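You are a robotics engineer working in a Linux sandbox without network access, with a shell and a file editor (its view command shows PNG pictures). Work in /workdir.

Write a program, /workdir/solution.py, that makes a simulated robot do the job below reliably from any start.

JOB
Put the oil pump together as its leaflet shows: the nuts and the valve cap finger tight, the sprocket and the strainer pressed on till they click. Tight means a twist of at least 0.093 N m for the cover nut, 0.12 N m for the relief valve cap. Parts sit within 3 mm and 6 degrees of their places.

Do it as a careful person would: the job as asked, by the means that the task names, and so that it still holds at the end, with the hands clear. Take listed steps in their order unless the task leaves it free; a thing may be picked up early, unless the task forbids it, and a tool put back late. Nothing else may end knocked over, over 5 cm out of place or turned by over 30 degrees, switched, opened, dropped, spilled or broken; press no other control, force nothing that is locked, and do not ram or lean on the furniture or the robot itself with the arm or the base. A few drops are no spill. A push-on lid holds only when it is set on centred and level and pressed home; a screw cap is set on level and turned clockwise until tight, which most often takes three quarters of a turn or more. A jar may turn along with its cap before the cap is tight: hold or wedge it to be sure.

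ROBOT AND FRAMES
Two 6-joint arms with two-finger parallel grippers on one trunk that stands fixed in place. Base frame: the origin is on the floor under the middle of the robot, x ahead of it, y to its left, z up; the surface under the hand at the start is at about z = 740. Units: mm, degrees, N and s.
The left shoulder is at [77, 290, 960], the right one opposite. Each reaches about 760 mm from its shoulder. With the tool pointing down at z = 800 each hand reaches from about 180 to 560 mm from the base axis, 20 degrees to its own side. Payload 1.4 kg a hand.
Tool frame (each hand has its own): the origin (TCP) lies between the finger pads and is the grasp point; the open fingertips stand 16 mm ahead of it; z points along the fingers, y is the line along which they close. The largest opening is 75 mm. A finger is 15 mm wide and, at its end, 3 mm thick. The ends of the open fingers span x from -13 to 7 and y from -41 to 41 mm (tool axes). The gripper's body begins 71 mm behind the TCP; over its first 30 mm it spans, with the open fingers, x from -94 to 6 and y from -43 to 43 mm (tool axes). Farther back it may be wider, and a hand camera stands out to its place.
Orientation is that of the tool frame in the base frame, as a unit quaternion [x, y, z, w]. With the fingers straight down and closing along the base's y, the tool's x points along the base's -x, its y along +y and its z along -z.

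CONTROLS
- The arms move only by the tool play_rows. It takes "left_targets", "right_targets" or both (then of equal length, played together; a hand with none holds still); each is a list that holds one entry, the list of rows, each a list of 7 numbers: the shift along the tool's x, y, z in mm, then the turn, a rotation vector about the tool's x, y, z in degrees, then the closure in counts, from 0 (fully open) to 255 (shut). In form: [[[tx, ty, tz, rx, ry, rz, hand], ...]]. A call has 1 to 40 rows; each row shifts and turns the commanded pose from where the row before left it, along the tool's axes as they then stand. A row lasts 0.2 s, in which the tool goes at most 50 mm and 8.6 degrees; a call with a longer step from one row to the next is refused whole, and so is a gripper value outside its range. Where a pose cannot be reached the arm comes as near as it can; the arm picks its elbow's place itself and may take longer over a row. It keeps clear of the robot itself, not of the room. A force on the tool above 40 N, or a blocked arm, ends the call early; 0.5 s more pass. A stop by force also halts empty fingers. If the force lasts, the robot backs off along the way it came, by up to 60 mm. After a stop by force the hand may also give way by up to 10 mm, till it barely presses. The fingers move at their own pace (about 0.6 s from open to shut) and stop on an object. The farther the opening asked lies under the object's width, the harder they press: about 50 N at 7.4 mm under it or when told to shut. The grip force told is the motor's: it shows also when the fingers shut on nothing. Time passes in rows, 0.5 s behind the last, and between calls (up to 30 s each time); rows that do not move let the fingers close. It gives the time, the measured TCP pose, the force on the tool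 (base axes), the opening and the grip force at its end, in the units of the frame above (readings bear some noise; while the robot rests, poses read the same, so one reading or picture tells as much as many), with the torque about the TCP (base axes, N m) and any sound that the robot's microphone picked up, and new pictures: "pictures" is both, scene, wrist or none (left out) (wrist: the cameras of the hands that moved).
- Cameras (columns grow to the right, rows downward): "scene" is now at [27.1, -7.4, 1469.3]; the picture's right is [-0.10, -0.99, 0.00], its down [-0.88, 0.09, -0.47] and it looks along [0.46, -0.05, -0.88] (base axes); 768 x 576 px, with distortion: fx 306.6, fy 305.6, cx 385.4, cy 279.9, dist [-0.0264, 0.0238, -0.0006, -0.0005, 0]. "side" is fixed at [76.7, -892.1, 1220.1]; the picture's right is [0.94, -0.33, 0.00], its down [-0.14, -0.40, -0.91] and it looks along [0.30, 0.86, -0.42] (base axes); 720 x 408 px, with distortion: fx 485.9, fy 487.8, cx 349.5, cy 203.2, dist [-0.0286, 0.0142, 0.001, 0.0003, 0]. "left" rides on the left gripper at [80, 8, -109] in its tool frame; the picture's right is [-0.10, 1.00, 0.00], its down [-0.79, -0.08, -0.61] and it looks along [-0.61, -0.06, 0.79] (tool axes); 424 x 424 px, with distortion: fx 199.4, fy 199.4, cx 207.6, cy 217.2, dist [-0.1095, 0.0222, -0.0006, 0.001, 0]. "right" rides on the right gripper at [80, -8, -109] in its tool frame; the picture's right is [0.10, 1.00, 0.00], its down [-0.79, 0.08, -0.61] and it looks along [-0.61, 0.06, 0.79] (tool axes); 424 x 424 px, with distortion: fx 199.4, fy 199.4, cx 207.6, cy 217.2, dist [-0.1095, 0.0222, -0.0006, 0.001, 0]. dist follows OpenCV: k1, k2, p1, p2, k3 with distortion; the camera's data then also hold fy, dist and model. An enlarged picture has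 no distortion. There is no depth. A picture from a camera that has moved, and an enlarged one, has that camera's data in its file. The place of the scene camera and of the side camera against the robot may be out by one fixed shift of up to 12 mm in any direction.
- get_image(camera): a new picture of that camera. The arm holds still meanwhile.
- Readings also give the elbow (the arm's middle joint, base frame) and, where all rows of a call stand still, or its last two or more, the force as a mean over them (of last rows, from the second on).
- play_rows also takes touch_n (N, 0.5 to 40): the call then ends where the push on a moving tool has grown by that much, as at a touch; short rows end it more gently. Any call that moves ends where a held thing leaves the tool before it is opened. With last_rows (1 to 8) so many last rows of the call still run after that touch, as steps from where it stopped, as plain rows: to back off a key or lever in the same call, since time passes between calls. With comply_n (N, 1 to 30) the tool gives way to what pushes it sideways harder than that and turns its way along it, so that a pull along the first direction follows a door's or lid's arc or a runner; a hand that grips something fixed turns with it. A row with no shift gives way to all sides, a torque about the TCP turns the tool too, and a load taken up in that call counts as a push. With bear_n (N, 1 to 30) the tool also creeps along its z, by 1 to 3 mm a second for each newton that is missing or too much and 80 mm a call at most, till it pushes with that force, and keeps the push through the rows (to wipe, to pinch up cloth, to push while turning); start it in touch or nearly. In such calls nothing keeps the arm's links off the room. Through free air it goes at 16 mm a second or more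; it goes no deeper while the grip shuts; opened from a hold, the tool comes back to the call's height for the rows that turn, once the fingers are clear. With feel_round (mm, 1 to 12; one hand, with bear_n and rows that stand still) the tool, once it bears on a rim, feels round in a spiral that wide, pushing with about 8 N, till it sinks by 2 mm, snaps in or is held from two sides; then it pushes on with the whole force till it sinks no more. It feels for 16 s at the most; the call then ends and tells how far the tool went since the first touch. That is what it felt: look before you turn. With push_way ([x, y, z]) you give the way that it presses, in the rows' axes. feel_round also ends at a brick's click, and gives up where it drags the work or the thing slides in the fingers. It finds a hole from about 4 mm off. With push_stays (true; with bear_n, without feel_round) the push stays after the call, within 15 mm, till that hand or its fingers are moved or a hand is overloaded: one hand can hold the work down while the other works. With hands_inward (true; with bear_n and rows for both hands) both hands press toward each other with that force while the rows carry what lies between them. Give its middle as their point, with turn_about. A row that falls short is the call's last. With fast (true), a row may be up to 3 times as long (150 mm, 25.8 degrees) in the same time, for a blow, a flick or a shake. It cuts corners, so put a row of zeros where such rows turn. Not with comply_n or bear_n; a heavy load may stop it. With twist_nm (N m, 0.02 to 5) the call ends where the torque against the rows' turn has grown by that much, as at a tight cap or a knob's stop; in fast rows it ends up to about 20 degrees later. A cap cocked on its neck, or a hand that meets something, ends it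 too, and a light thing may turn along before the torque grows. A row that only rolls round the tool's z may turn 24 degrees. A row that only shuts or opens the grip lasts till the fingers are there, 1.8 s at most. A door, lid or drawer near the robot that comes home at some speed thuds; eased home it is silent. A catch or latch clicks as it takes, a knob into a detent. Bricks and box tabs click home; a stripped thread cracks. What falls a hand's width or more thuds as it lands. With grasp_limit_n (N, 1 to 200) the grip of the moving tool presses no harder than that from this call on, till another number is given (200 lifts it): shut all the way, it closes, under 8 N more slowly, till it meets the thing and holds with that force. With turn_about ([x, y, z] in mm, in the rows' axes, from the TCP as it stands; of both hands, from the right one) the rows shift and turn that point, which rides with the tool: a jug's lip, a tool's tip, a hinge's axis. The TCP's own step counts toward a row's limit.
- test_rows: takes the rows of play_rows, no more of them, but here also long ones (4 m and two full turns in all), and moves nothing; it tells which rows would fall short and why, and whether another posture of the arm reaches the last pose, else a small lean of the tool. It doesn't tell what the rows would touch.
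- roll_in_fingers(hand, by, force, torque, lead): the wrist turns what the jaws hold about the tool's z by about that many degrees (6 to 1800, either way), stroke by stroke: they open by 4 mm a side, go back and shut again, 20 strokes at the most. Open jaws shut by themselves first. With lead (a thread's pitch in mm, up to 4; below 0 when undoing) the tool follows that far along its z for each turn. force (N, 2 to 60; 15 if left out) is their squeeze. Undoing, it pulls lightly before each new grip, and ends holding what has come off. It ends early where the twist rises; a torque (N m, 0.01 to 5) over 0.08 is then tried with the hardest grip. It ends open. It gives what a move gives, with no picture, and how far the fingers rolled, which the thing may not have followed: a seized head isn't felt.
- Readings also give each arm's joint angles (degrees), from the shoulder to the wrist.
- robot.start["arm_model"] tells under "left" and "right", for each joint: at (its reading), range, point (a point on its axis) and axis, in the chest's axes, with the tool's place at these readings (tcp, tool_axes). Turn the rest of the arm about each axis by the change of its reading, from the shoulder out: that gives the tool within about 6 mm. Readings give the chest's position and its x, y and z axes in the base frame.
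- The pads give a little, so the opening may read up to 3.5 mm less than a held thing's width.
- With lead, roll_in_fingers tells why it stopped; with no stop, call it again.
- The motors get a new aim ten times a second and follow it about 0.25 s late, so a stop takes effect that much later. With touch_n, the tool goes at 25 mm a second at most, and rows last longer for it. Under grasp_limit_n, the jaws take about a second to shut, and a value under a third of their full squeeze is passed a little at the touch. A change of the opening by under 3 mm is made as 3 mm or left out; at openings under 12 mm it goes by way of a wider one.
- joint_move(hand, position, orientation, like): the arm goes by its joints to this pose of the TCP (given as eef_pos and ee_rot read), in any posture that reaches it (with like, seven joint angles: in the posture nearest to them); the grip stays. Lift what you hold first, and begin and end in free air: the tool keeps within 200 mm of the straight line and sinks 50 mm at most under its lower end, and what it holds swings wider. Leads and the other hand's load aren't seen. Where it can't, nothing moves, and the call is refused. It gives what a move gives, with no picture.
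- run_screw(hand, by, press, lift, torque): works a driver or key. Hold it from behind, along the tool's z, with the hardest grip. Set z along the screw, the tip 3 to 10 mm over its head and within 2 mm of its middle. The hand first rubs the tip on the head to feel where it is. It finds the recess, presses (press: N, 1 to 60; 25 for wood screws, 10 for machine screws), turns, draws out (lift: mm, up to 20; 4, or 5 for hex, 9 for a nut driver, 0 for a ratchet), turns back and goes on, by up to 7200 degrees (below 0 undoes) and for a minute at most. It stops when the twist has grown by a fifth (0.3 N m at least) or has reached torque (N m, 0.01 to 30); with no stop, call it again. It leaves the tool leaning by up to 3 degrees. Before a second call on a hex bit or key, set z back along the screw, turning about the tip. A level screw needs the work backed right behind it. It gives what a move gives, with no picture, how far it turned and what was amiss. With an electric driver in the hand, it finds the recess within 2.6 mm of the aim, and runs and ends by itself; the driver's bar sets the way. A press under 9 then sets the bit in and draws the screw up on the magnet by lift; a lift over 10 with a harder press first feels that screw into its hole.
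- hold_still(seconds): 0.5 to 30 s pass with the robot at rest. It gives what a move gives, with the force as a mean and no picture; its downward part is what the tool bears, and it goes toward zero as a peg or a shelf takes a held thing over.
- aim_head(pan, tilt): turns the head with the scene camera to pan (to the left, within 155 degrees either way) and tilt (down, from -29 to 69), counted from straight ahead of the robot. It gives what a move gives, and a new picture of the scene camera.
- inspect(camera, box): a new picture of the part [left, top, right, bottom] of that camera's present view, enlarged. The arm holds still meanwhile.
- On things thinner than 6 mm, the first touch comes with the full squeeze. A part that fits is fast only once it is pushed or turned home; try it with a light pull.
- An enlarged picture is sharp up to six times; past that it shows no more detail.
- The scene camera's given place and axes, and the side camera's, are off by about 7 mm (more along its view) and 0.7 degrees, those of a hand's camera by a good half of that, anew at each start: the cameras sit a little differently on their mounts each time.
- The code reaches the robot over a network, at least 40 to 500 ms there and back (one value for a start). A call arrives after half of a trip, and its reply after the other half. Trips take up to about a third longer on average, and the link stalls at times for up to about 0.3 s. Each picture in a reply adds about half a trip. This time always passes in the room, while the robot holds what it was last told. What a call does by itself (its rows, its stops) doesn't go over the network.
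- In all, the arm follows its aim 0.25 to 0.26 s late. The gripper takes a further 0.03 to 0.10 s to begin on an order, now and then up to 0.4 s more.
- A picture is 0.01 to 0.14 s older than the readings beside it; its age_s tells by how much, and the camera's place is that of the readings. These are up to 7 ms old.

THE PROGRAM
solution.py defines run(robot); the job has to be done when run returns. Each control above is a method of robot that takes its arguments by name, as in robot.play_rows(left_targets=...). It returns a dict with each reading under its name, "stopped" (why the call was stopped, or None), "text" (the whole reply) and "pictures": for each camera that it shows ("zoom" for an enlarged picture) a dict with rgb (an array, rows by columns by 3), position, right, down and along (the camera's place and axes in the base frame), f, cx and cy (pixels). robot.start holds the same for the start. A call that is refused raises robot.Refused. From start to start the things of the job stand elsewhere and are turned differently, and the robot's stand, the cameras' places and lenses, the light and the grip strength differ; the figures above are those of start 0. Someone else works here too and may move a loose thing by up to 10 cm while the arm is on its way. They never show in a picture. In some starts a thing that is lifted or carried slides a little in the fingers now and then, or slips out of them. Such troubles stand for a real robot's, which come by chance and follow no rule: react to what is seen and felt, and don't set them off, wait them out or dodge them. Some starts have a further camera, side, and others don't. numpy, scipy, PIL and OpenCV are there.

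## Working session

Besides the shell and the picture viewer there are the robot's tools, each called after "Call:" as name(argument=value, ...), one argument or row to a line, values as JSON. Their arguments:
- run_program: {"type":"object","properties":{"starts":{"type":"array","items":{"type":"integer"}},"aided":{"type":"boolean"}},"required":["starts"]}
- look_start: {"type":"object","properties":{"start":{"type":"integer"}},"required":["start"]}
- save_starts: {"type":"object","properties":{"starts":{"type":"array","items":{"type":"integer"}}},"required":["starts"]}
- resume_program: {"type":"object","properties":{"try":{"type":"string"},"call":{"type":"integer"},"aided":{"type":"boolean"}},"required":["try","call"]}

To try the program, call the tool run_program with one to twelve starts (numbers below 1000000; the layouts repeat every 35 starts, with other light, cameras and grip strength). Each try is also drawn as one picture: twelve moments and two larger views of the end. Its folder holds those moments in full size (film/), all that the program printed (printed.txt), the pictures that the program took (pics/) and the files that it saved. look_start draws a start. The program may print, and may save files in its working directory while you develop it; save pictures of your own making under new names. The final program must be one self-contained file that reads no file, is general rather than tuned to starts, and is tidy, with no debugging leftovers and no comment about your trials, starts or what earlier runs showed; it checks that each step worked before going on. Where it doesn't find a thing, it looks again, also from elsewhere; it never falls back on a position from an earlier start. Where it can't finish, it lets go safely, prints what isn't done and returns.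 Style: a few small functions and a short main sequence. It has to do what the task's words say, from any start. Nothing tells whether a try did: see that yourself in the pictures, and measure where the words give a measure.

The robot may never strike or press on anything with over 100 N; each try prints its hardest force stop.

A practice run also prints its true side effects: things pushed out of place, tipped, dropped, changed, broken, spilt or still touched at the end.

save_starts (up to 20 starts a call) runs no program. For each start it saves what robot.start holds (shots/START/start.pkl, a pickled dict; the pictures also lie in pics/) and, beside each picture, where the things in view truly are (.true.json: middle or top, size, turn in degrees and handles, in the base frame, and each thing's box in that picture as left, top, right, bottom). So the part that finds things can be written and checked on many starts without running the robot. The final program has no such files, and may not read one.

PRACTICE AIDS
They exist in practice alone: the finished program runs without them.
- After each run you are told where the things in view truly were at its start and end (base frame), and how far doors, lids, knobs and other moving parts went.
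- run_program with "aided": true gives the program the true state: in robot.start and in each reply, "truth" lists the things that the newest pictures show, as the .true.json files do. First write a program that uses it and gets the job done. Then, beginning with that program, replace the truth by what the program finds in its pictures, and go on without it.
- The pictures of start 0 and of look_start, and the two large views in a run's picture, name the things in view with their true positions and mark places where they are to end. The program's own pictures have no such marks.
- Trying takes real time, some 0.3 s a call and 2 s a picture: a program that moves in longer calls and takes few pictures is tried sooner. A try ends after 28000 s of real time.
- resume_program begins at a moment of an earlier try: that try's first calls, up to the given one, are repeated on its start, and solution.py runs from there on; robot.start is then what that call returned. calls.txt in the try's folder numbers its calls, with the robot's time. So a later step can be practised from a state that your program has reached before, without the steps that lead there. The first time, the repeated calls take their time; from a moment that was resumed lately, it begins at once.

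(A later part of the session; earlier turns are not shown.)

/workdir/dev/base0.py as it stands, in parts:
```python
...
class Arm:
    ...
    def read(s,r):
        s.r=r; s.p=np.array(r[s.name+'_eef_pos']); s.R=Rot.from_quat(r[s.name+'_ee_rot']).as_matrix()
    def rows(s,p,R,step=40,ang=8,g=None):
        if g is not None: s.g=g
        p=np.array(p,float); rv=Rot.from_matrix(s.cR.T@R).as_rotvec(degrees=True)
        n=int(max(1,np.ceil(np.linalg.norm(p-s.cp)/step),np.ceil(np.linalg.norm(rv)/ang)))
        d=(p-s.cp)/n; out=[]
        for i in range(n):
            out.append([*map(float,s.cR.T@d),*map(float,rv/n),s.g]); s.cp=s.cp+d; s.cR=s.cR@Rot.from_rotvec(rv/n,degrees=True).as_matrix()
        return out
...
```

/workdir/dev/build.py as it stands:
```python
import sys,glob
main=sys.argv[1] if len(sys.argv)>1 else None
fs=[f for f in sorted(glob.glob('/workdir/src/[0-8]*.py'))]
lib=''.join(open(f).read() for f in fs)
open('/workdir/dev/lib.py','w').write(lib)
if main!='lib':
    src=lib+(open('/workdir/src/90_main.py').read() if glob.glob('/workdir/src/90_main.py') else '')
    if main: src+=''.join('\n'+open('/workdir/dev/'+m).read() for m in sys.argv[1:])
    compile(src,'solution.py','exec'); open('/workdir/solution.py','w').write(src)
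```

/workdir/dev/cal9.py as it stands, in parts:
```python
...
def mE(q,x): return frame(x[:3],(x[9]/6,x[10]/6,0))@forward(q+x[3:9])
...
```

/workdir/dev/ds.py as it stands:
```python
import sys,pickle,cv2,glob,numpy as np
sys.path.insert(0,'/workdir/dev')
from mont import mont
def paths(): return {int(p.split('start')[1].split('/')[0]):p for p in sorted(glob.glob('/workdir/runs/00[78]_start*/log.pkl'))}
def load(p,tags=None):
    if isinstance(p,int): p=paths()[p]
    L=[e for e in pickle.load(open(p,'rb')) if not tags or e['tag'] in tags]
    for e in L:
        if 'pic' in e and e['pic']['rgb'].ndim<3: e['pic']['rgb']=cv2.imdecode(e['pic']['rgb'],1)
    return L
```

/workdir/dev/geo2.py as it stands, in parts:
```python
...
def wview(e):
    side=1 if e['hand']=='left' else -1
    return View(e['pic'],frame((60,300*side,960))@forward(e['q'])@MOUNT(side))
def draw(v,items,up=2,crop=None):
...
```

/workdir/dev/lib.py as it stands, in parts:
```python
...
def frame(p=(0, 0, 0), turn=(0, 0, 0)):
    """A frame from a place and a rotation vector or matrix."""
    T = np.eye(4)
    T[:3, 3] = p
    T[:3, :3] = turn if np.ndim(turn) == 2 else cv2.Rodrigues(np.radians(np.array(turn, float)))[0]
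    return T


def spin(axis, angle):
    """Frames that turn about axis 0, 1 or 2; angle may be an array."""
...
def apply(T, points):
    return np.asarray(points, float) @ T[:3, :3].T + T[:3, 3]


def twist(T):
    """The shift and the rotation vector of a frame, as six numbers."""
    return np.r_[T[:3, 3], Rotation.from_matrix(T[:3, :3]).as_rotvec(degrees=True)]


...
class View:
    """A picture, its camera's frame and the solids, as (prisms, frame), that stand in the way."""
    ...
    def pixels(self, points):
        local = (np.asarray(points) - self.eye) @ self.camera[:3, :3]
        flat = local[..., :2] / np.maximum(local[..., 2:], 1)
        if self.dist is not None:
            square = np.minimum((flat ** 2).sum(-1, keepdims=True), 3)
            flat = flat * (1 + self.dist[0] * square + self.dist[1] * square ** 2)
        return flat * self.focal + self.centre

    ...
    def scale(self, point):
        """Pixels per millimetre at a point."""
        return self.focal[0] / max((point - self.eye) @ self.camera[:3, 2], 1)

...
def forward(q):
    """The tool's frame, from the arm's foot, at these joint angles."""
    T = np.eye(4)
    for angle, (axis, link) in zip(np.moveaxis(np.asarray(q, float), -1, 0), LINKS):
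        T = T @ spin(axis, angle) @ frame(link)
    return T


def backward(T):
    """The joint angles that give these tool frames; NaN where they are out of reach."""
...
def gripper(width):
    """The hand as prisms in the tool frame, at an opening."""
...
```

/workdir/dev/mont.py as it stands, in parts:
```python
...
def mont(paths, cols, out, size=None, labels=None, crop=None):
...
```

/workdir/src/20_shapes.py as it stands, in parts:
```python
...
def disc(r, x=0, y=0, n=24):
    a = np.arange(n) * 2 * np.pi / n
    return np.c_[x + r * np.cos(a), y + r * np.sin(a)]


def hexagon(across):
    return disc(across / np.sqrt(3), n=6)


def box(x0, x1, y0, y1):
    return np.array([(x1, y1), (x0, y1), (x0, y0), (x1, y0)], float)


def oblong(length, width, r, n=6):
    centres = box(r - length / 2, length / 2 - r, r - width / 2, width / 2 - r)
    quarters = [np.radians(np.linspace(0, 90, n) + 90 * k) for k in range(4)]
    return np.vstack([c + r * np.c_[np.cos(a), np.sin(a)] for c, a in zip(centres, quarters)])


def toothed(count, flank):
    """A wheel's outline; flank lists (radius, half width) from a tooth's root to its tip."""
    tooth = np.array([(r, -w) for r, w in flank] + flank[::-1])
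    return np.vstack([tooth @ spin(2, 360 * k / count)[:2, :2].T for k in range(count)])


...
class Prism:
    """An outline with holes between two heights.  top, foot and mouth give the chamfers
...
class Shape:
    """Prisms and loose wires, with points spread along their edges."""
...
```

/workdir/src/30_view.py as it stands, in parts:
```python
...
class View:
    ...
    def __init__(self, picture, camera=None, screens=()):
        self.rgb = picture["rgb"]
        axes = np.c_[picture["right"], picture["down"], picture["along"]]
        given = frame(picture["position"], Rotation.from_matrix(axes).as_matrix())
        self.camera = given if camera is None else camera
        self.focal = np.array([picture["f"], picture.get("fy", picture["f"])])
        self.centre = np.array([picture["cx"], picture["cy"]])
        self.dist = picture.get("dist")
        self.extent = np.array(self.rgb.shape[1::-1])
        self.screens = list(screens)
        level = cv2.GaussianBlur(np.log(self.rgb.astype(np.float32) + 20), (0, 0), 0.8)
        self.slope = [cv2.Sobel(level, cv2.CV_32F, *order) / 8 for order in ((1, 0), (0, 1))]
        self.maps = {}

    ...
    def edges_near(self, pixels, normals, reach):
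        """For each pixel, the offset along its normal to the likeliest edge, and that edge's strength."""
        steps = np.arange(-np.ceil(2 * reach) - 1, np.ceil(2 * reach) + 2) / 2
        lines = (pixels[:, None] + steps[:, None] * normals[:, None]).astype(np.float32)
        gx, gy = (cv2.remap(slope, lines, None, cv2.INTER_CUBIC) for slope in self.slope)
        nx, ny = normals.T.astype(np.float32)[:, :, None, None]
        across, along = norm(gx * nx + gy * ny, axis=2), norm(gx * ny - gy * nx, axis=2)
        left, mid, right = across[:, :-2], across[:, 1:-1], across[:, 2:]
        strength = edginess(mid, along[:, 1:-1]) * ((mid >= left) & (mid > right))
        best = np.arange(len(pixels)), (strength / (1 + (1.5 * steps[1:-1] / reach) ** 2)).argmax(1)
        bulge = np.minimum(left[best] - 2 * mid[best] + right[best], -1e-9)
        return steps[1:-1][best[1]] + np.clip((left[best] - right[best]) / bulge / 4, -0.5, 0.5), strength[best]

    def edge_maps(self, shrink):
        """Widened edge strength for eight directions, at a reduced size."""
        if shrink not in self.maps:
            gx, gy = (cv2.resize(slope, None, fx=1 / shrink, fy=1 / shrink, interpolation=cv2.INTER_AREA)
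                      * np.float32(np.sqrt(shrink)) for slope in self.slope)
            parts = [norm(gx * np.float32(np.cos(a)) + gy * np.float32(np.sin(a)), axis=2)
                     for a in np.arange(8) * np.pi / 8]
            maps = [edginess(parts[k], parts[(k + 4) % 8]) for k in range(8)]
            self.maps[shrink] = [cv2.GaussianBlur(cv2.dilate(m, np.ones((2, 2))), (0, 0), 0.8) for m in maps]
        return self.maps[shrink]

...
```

View /workdir/dev/v.png

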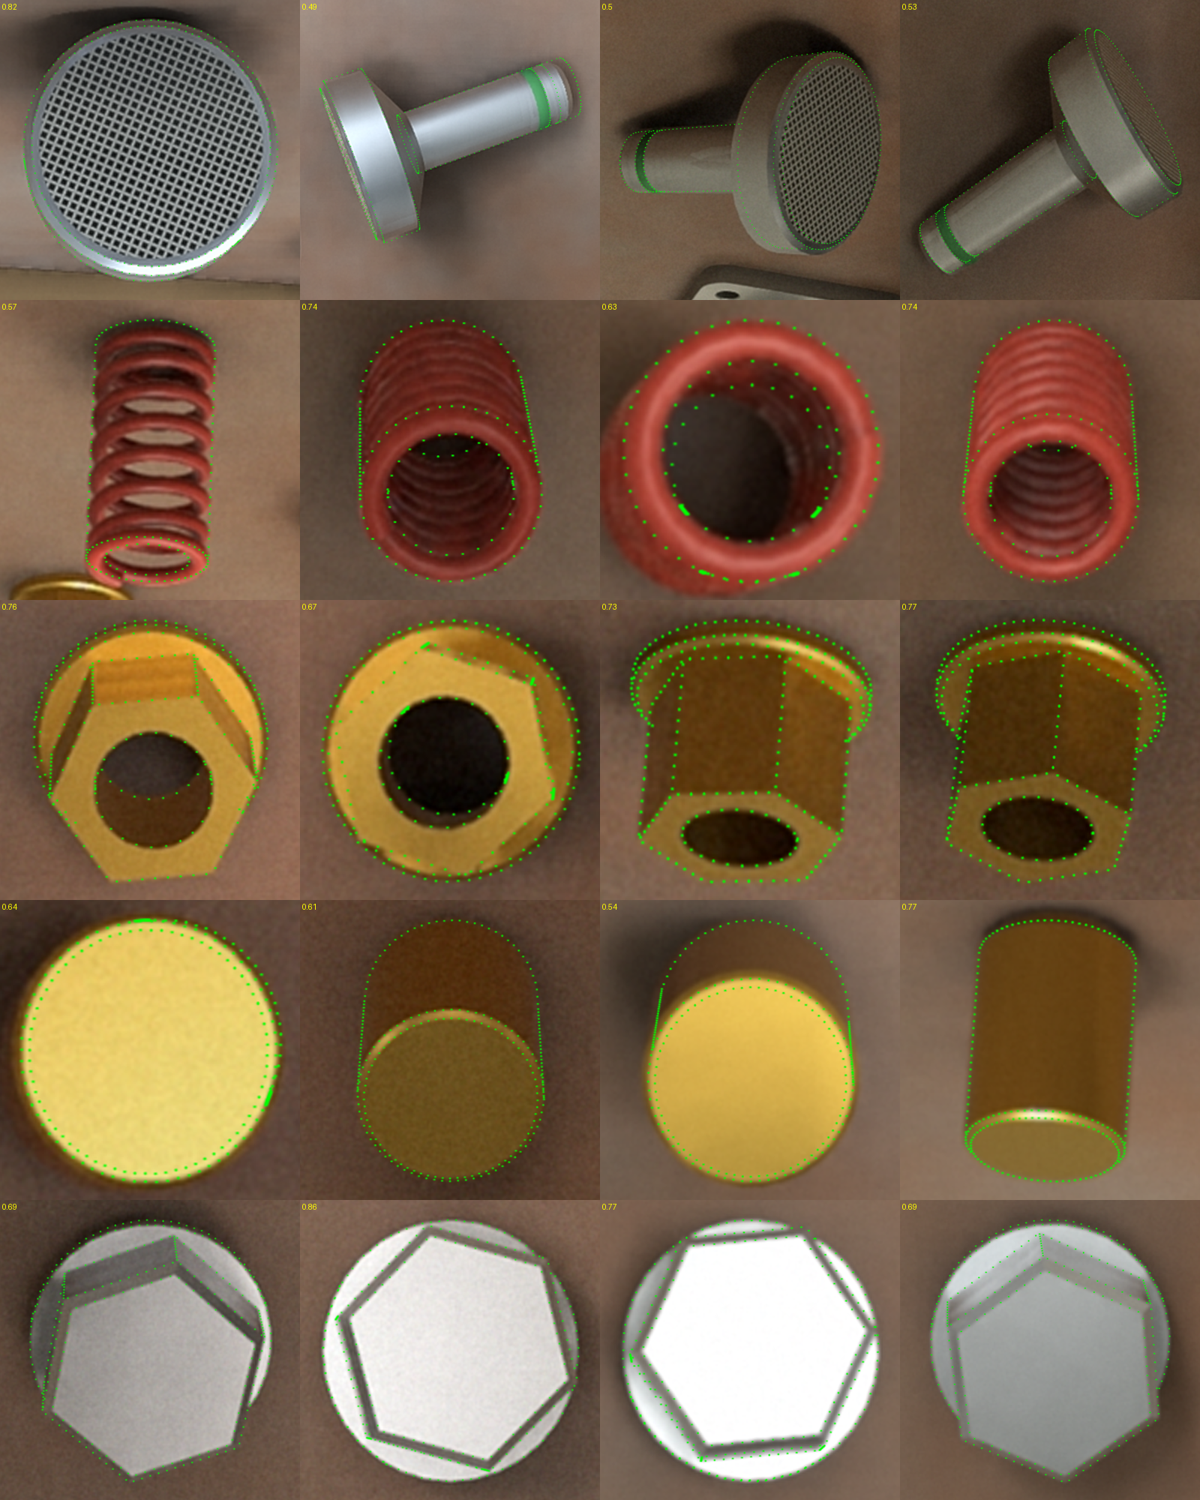

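```bash
cd /workdir; export OPENBLAS_NUM_THREADS=1; python3 - <<'E'
s=open('src/30_view.py').read()
s=s.replace('''        level = cv2.GaussianBlur(np.log(self.rgb.astype(np.float32) + 20), (0, 0), 0.8)
''','''        level = cv2.GaussianBlur(self.rgb.astype(np.float32), (0, 0), 0.8)
        self.light = cv2.GaussianBlur(level, (0, 0), 2) + 20
''')
s=s.replace('''        gx, gy = (cv2.remap(slope, lines, None, cv2.INTER_CUBIC) for slope in self.slope)
''','''        light = cv2.remap(self.light, lines, None, cv2.INTER_NEAREST, borderMode=cv2.BORDER_REPLICATE)
        gx, gy = (cv2.remap(slope, lines, None, cv2.INTER_CUBIC) / light.mean(1, keepdims=True) for slope in self.slope)
''')
s=s.replace('''            gx, gy = (cv2.resize(slope, None, fx=1 / shrink, fy=1 / shrink, interpolation=cv2.INTER_AREA)
''','''            gx, gy = (cv2.resize(slope / self.light, None, fx=1 / shrink, fy=1 / shrink, interpolation=cv2.INTER_AREA)
''')
open('src/30_view.py','w').write(s)
E
cd dev; python3 build.py lib; cat > t.py <<'E'
from geo2 import *
P=pickle.load(open('parts.pkl','rb'));ims=[]
for n in ('relief plunger','relief valve cap','idler gear'):
  for e in P[n]:
    if e['thing']['tilt'] and len(ims)<8:
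        v=wview(e);ims.append(e['pic']['rgb'])
        if n!='relief valve cap' and len(ims)%2==0: break
mont([i for i in ims],4,'v1.png',(400,400))
E
python3 t.py;  python3 geo2.py idler,'drive gear',sprocket,'pump cover',nut,plunger,cap 1 | grep '{' | sed 's/\[.*//'
```

```text
{'r0': (10.49, 0.02), 'w0': (2.41, 0.02), 'r1': (16.12, 0.07), 'w1': (2.63, 0.02), 'r2': (19.78, 0.03), 'w2': (0.95, 0.01), 'rb': (5.37, 0.02), 'cb': (1.18, 0.02)} 
{'r0': (10.58, 0.03), 'w0': (2.39, 0.03), 'w1': (2.68, 0.02), 'w2': (0.89, 0.02), 'z0': (10.44, 0.13), 'z1': (35.45, 0.14), 'h': (84.93, 0.16), 'rs': (5.91, 0.07), 'cs': (0.96, 0.17), 'r': (5.99, 0.01), 'c': (1.55, 0.03)} 
{'t': (4.84, 0.02), 'r0': (21.82, 0.02), 'w0': (2.78, 0.01), 'w1': (0.73, 0.01), 'r': (11.53, 0.01), 'z1': (15.19, 0.04), 'h': (18.91, 0.03), 'c': (1.8, 0.01)} 
{'t': (7.26, 0.07), 'rc': (10.0, 0.08), 'rh': (4.71, 0.02), 'x0': (47.14, 0.04), 'x1': (-46.11, 0.04), 'y1': (30.05, 0.03), 'h': (29.4, 0.1), 'r': (13.8, 0.02), 'bx': (-16.01, 0.05), 'rb': (6.38, 0.03)} 
{'t': (1.61, 0.03), 'c': (0.4, 0.01), 'h': (11.57, 0.04), 'af': (11.77, 0.02), 'rb': (3.86, 0.01)} 
{'r': (8.25, 0.03), 'c': (0.56, 0.01), 'c2': (0.05, 0.06)} 
{'z0': (6.5, 3.16), 'rs': (8.47, 0.14), 'z1': (8.52, 0.05), 'h': (19.43, 0.06), 'af': (21.86, 0.02), 'c': (1.02, 0.01)} 
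```

View /workdir/dev/v1.png

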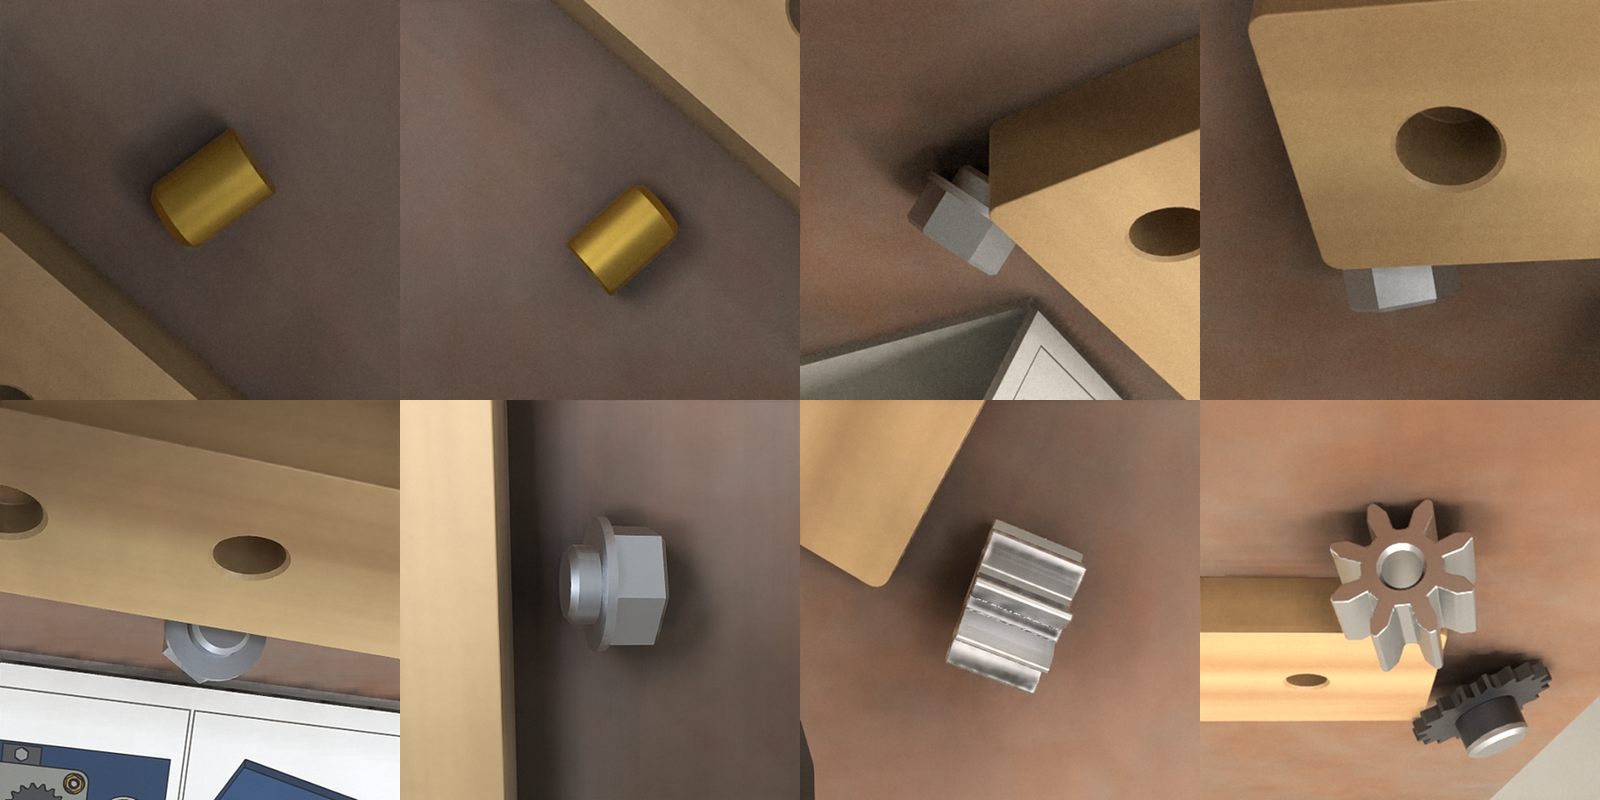

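```bash
cd /workdir; cat > src/25_parts.py <<'E'
# ---------------------------------------------------------------- the pump and its parts

STUDS = ((47, 0), (-46, 30), (-46, -30))
DRIVE_X, IDLER_X, VALVE_X, SOCKET_X = -16, 16, 94, -92
FLOOR_Z, DECK_Z, STUD_Z, VALVE_Z, SOCKET_Z = 26.3, 51.0, 68.2, 72.0, 52.0
CASING = oblong(116, 84, 10)
TEETH = toothed(8, [(10.5, 2.4), (16.1, 2.65), (19.8, 0.92)])


@dataclass(eq=False)
class Kind:
    """A kind of thing.  Its shape repeats every period degrees about z (0: round).  The fingers
    close on grip = (x, z, width), at multiples of flats degrees (0: anywhere), with squeeze N."""
    name: str
    shape: Shape
    period: float = 360
    grip: tuple = None
    flats: float = 0
    squeeze: float = 200

    def variants(self, T, count=6):
        """The frame, turned about its z in steps that cover the shape's period."""
        return list(T @ spin(2, np.arange(count) * self.period / count)) if 0 < self.period < 180 else [T]


BODY = Kind("pump body", Shape([
    Prism(0, 11.2, box(-124.85, 124.85, -59.85, 59.85), foot=None),
    Prism(11.2, FLOOR_Z, CASING, top=None),
    Prism(FLOOR_Z, DECK_Z, CASING, foot=None, holes=[oblong(73, 41, 20.5, 9)]),
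    Prism(FLOOR_Z, 51.3, disc(4.7, IDLER_X, n=16), top=0.8),
    Prism(11.2, VALVE_Z, disc(16.9, VALVE_X, n=32), holes=[disc(8.2, VALVE_X)], mouth=1.55),
    Prism(11.2, SOCKET_Z, disc(16.9, SOCKET_X, n=32), holes=[disc(9.2, SOCKET_X)], mouth=1.55),
    *(Prism(DECK_Z, STUD_Z, disc(3.9, *stud, n=16), top=0.8, foot=None) for stud in STUDS)], step=2))
DRIVE = Kind("drive gear", Shape([
    Prism(0, 10.4, disc(5.9), top=None, foot=1), Prism(10.4, 35.4, TEETH),
    Prism(35.4, 84.9, disc(6), top=1.5)]), 45, (0, 70, 12))
IDLER = Kind("idler gear", Shape([Prism(0, 25, TEETH, holes=[disc(5.35)], mouth=1.2)]), 45, (0, 19, 39), 45)
COVER = Kind("cover", Shape([
    Prism(0.6, 7.9, CASING, holes=[disc(4.7, *stud) for stud in STUDS]),
    Prism(7.9, 30, disc(13.8, DRIVE_X), holes=[disc(6.4, DRIVE_X)])], step=2), 360, (DRIVE_X, 21, 27.6))
NUT = Kind("nut", Shape([
    Prism(0.9, 2.5, disc(8.15), top=0.4),
    Prism(2.5, 12.7, hexagon(12), holes=[disc(3.95)])], step=0.8), 60, (0, 8.5, 12), 60)
PLUNGER = Kind("plunger", Shape([Prism(0, 22, disc(7.85), top=0.55, foot=2)], step=0.8), 0, (0, 16, 15.7))
SPRING = Kind("spring", Shape([Prism(0.7, 27, disc(7), holes=[disc(4.85)])], step=1), 0, (0, 20, 14), squeeze=15)
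CAP = Kind("valve cap", Shape([
    Prism(0, 6.3, disc(7.9), top=None, foot=1), Prism(6.3, 8.4, disc(13.5)),
    Prism(8.4, 19.3, hexagon(21.9), top=1)], step=1), 60, (0, 14.5, 22), 60)
SPROCKET = Kind("sprocket", Shape([
    Prism(0.6, 5.45, toothed(18, [(21.8, 2.8), (26, 0.73)])), Prism(5.45, 15.8, disc(11.5), top=None),
    Prism(15.8, 19.5, disc(11.5), top=1.8)]), 20, (0, 13, 23))
STRAINER = Kind("strainer", Shape([
    Prism(0, 6.4, disc(8.8), foot=1.2), Prism(6.4, 9.7, disc(8.8), foot=None),
    Prism(9.7, 50, disc(8.8), foot=None), Prism(55.6, 68, disc(24, n=36), top=1.6)]), 0, (0, 61.5, 48))
GEAR_BOARD = Kind("gear board", Shape([Prism(0, 18, oblong(224, 80, 3, 3))], step=4), 180)
VALVE_BOARD = Kind("valve board", Shape([Prism(0, 24, oblong(230, 64, 3, 3))], step=4), 180)


@dataclass(eq=False)
class Thing:
    kind: Kind
    pose: np.ndarray
    fitted: bool = False

    @property
    def middle(self):
        return apply(self.pose, self.kind.shape.middle)

    @property
    def solid(self):
        return self.kind.shape.prisms, self.pose


E
cat > dev/d_grip.py <<'E'
import pickle
def run(robot):
    LOG=[]
    foot=frame((60,-300,960))
    def Q(r,n='right'): return backward(inv(frame((60,300 if n=='left' else -300,960)))@frame(r[n+'_eef_pos'],Rotation.from_quat(r[n+'_ee_rot']).as_matrix()))
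    cmd={n:Q(robot.start,n) for n in('left','right')}
    def go(n,q,g=0,still=2):
        k=int(max(abs(q-cmd[n]).max()/4.5,3));u=np.linspace(0,1,k+1);u=u*u*(3-2*u)
        T=forward(cmd[n]+u[:,None]*(q-cmd[n]));rows=[[*map(float,twist(inv(a)@b)),g] for a,b in zip(T,T[1:])]+[[0]*6+[g]]*still
        for i in range(0,len(rows),40): r=robot.play_rows(**{n+'_targets':[rows[i:i+40]]})
        cmd[n]=np.array(q,float);print(n,np.round(q),np.round(Q(r,n)-q,2),r[n+'_joint angles'],r[n+'_grip_width'],r['stopped']);return r
    go('left',np.array([40,-22,112,86,0,0.]))
    r=robot.aim_head(pan=0,tilt=45);base=View(r['pictures']['scene'])
    for q,g in [([50,10,75,20,0,90],0),([50,10,75,20,0,90],255),([50,10,75,20,0,0],0),([50,10,75,20,0,0],170),([50,10,75,20,0,-90],170),([50,10,75,-20,0,45],100)]:
        r=go('right',np.array(q,float),g,4);T=foot@forward(Q(r));c=base.pixels(apply(T,(-10,0,-50)));w=250*base.scale(T[:3,3]);size=np.array([w*4/3,w]);c=np.clip(c,size/2,base.extent-size/2)
        z=robot.inspect(camera='scene',box=[float(x) for x in(*(c-size/2),*(c+size/2))])
        LOG.append(dict(T=T,w=r['right_grip_width'],pic=z['pictures']['zoom']))
    go('right',np.array([0,20,70,70,0,0.]))
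    for e in (50,40,30,24,20,16,12): go('right',np.array([0,40,e,40,0,0.]))
    go('right',np.array([0,20,70,70,0,0.]))
    pickle.dump(LOG,open('log.pkl','wb'))
E
python3 dev/build.py d_grip.py
```

```text
(no output)
```

Call:
run_program(
  starts=[31],
)

```text
start 31: the program crashed; ended at 7 s after 3 calls; force stops 0; side effects: none; picture: runs/009_start31/film.png
truly, at the start (base frame, mm): oil pump body middle [298.0, -135.0, 776.0], turned -96.0 degrees; drive gear middle [482.0, 404.0, 782.0], turned 47.0 degrees; idler gear middle [476.0, 336.0, 753.0], turned -29.0 degrees; pump cover middle [296.0, 368.0, 755.0], turned -117.0 degrees; relief plunger middle [355.0, -344.0, 751.0], turned 77.0 degrees; relief spring middle [404.0, -166.0, 747.0], turned -14.0 degrees; cover nut middle [432.0, -361.0, 746.0], turned -77.0 degrees; cover nut middle [412.0, -140.0, 746.0], turned -164.0 degrees; cover nut middle [533.0, -45.0, 746.0], turned -74.0 degrees; drive sprocket middle [445.0, 163.0, 764.0], turned 3.0 degrees; relief valve cap middle [640.0, -288.0, 752.0], turned 112.0 degrees; pickup strainer middle [335.0, -456.0, 757.0], turned -145.0 degrees; gear board middle [483.0, 194.0, 749.0], turned -62.0 degrees; valve board middle [587.0, -190.0, 752.0], turned -85.0 degrees
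truly, at the end (base frame, mm): oil pump body middle [298.0, -135.0, 776.0], turned -96.0 degrees; drive gear middle [482.0, 404.0, 782.0], turned 47.0 degrees; idler gear middle [476.0, 336.0, 753.0], turned -29.0 degrees; pump cover middle [296.0, 368.0, 755.0], turned -117.0 degrees; relief plunger middle [355.0, -344.0, 751.0], turned 77.0 degrees; relief spring middle [404.0, -166.0, 747.0], turned -14.0 degrees; cover nut middle [432.0, -361.0, 746.0], turned -77.0 degrees; cover nut middle [412.0, -140.0, 746.0], turned -164.0 degrees; cover nut middle [533.0, -45.0, 746.0], turned -74.0 degrees; drive sprocket middle [445.0, 163.0, 764.0], turned 3.0 degrees; relief valve cap middle [640.0, -288.0, 752.0], turned 112.0 degrees; pickup strainer middle [335.0, -456.0, 757.0], turned -145.0 degrees; valve board middle [587.0, -190.0, 752.0], turned -85.0 degrees
left [ 40. -22. 112.  86.   0.   0.] [-0.27  0.23 -0.13 -0.24 -0.34 -0.29] [-39.7, -21.8, 0.0, 111.9, 85.8, 90.3, 0.3] 75.0 None
Traceback (most recent call last):
  File "solution.py", line 482, in run
    r=go('right',np.array(q,float),g,4);T=foot@forward(Q(r));c=base.pixels(apply(T,(-10,0,-50)));w=250*base.scale(T[:3,3]);size=np.array([w*4/3,w]);c=np.clip(c,size/2,base.extent-size/2)
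  File "solution.py", line 477, in go
    for i in range(0,len(rows),40): r=robot.play_rows(**{n+'_targets':[rows[i:i+40]]})
                                      ~~~~~~~~~~~~~~~^^^^^^^^^^^^^^^^^^^^^^^^^^^^^^^^^
Refused: row 5 steps farther than a row can; nothing moved
```

```bash
cd /workdir; sed -i 's|max()/4.5,3))|max()/2.5,3))|' dev/d_grip.py; python3 dev/build.py d_grip.py
```

```text
(no output)
```

Call:
run_program(
  starts=[31],
  aided=true,
)

```text
start 31: the program ran to its end; ended at 88 s after 24 calls; force stops 0; side effects: none; picture: runs/010_start31/film.png
truly, at the start (base frame, mm): oil pump body middle [298.0, -135.0, 776.0], turned -96.0 degrees; drive gear middle [482.0, 404.0, 782.0], turned 47.0 degrees; idler gear middle [476.0, 336.0, 753.0], turned -29.0 degrees; pump cover middle [296.0, 368.0, 755.0], turned -117.0 degrees; relief plunger middle [355.0, -344.0, 751.0], turned 77.0 degrees; relief spring middle [404.0, -166.0, 747.0], turned -14.0 degrees; cover nut middle [432.0, -361.0, 746.0], turned -77.0 degrees; cover nut middle [412.0, -140.0, 746.0], turned -164.0 degrees; cover nut middle [533.0, -45.0, 746.0], turned -74.0 degrees; drive sprocket middle [445.0, 163.0, 764.0], turned 3.0 degrees; relief valve cap middle [640.0, -288.0, 752.0], turned 112.0 degrees; pickup strainer middle [335.0, -456.0, 757.0], turned -145.0 degrees; gear board middle [483.0, 194.0, 749.0], turned -62.0 degrees; valve board middle [587.0, -190.0, 752.0], turned -85.0 degrees
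truly, at the end (base frame, mm): oil pump body middle [298.0, -135.0, 776.0], turned -96.0 degrees; drive gear middle [482.0, 404.0, 782.0], turned 47.0 degrees; idler gear middle [476.0, 336.0, 753.0], turned -29.0 degrees; pump cover middle [296.0, 368.0, 755.0], turned -117.0 degrees; relief plunger middle [355.0, -344.0, 751.0], turned 77.0 degrees; relief spring middle [404.0, -166.0, 747.0], turned -14.0 degrees; cover nut middle [432.0, -361.0, 746.0], turned -77.0 degrees; cover nut middle [412.0, -140.0, 746.0], turned -164.0 degrees; cover nut middle [533.0, -45.0, 746.0], turned -74.0 degrees; drive sprocket middle [445.0, 163.0, 764.0], turned 3.0 degrees; relief valve cap middle [640.0, -288.0, 752.0], turned 112.0 degrees; pickup strainer middle [335.0, -456.0, 757.0], turned -145.0 degrees; valve board middle [587.0, -190.0, 752.0], turned -85.0 degrees; oil pump leaflet middle [745.0, -22.0, 873.0], turned -90.0 degrees
left [ 40. -22. 112.  86.   0.   0.] [-0.14 -0.06  0.   -0.26 -0.15 -0.27] [-39.9, -22.0, 0.0, 112.0, 85.8, 90.1, 0.2] 75.0 None
right [50. 10. 75. 20.  0. 90.] [-0.1   0.02 -0.23  0.53  0.02  0.03] [49.9, 10.0, 0.0, 74.7, 20.5, 90.0, 90.0] 75.0 None
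right [50. 10. 75. 20.  0. 90.] [-0.05  0.04 -0.21  0.11 -0.13  0.16] [49.9, 10.1, 0.0, 74.7, 20.3, 89.9, 90.1] 0.0 None
right [50. 10. 75. 20.  0.  0.] [-0.07  0.07  0.2  -0.11 -0.14  0.32] [49.9, 10.1, 0.0, 75.2, 19.9, 89.8, 0.3] 75.0 None
right [50. 10. 75. 20.  0.  0.] [-0.05  0.05  0.24 -0.09 -0.03  0.27] [49.9, 10.1, 0.0, 75.2, 20.0, 89.9, 0.3] 24.9 None
right [ 50.  10.  75.  20.   0. -90.] [-0.1   0.05 -0.22  0.41 -0.15  0.22] [49.9, 10.0, 0.0, 74.8, 20.3, 89.8, -89.8] 24.9 None
right [ 50.  10.  75. -20.   0.  45.] [-0.17  0.04 -0.09  0.35 -0.22 -0.35] [49.9, 10.0, 0.0, 74.9, -19.7, 89.9, 44.6] 45.8 None
right [ 0. 20. 70. 70.  0.  0.] [ 0.05  0.2  -0.41  0.04 -0.23 -0.02] [0.1, 20.2, 0.0, 69.6, 70.0, 89.8, 0.0] 74.8 None
right [ 0. 40. 50. 40.  0.  0.] [ 0.05 -0.42 -0.03  0.4  -0.01 -0.07] [0.0, 39.7, 0.0, 49.7, 40.6, 89.9, -0.1] 74.8 None
right [ 0. 40. 40. 40.  0.  0.] [ 0.05  0.82 -1.29  0.62 -0.02 -0.08] [0.1, 40.9, 0.0, 38.6, 40.7, 90.0, 0.0] 74.8 None
right [ 0. 40. 30. 40.  0.  0.] [ 0.03 -0.32  0.5  -0.48 -0.13 -0.02] [0.0, 39.8, 0.0, 30.2, 39.6, 89.9, 0.0] 74.8 None
right [ 0. 40. 24. 40.  0.  0.] [ 0.1   0.67 -1.63  0.45  0.02 -0.07] [0.1, 40.8, 0.0, 22.1, 40.6, 90.0, 0.0] 74.8 None
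right [ 0. 40. 20. 40.  0.  0.] [ 0.04  4.19 -3.22  3.57  0.04  0.01] [0.0, 45.4, 0.0, 14.2, 44.9, 90.0, 0.0] 74.8 None
right [ 0. 40. 16. 40.  0.  0.] [ 0.05   nan   nan   nan -0.03 -0.08] [0.0, 43.2, 0.0, 11.8, 42.3, 90.0, 0.0] 74.8 None
right [ 0. 40. 12. 40.  0.  0.] [-0.02  0.18  2.24 -0.6  -0.1  -0.09] [0.0, 42.4, 0.0, 9.7, 41.6, 89.9, -0.1] 74.8 None
right [ 0. 20. 70. 70.  0.  0.] [-0.06  0.63 -0.54 -0.25 -0.15 -0.15] [-0.1, 20.7, 0.0, 69.3, 69.9, 89.9, -0.2] 74.8 None
```

```bash
cd /workdir/dev; export OPENBLAS_NUM_THREADS=1; cat > t.py <<'E'
from geo2 import *
from cal9 import mE
L=pickle.load(open('../runs/010_start31/log.pkl','rb'));ims=[]
x=np.array([15.7,3.1,-0.8,0.2,0.4,1.7,1.7,0.8,-0.5,-0.2,-6.8]);F=frame((60,-300,960))
for e in L:
    v=View(e['pic']);T=F@mE(backward(inv(F)@e['T']),x);v.rgb=np.clip((v.rgb/255.)**.6*330,0,255).astype(np.uint8)
    im=draw(v,[(Shape(gripper(e['w']),step=3),T)],1);ims.append(im);print(np.round((v.eye-T[:3,3])@T[:3,:3]))
mont(ims,3,'v.png',(640,480))
E
python3 t.py
```

```text
[ 153.  164. -396.]
[ 154.  164. -395.]
[-209.  199. -397.]
[-209.  198. -397.]
[-243. -163. -396.]
[ -64.  300. -256.]
```

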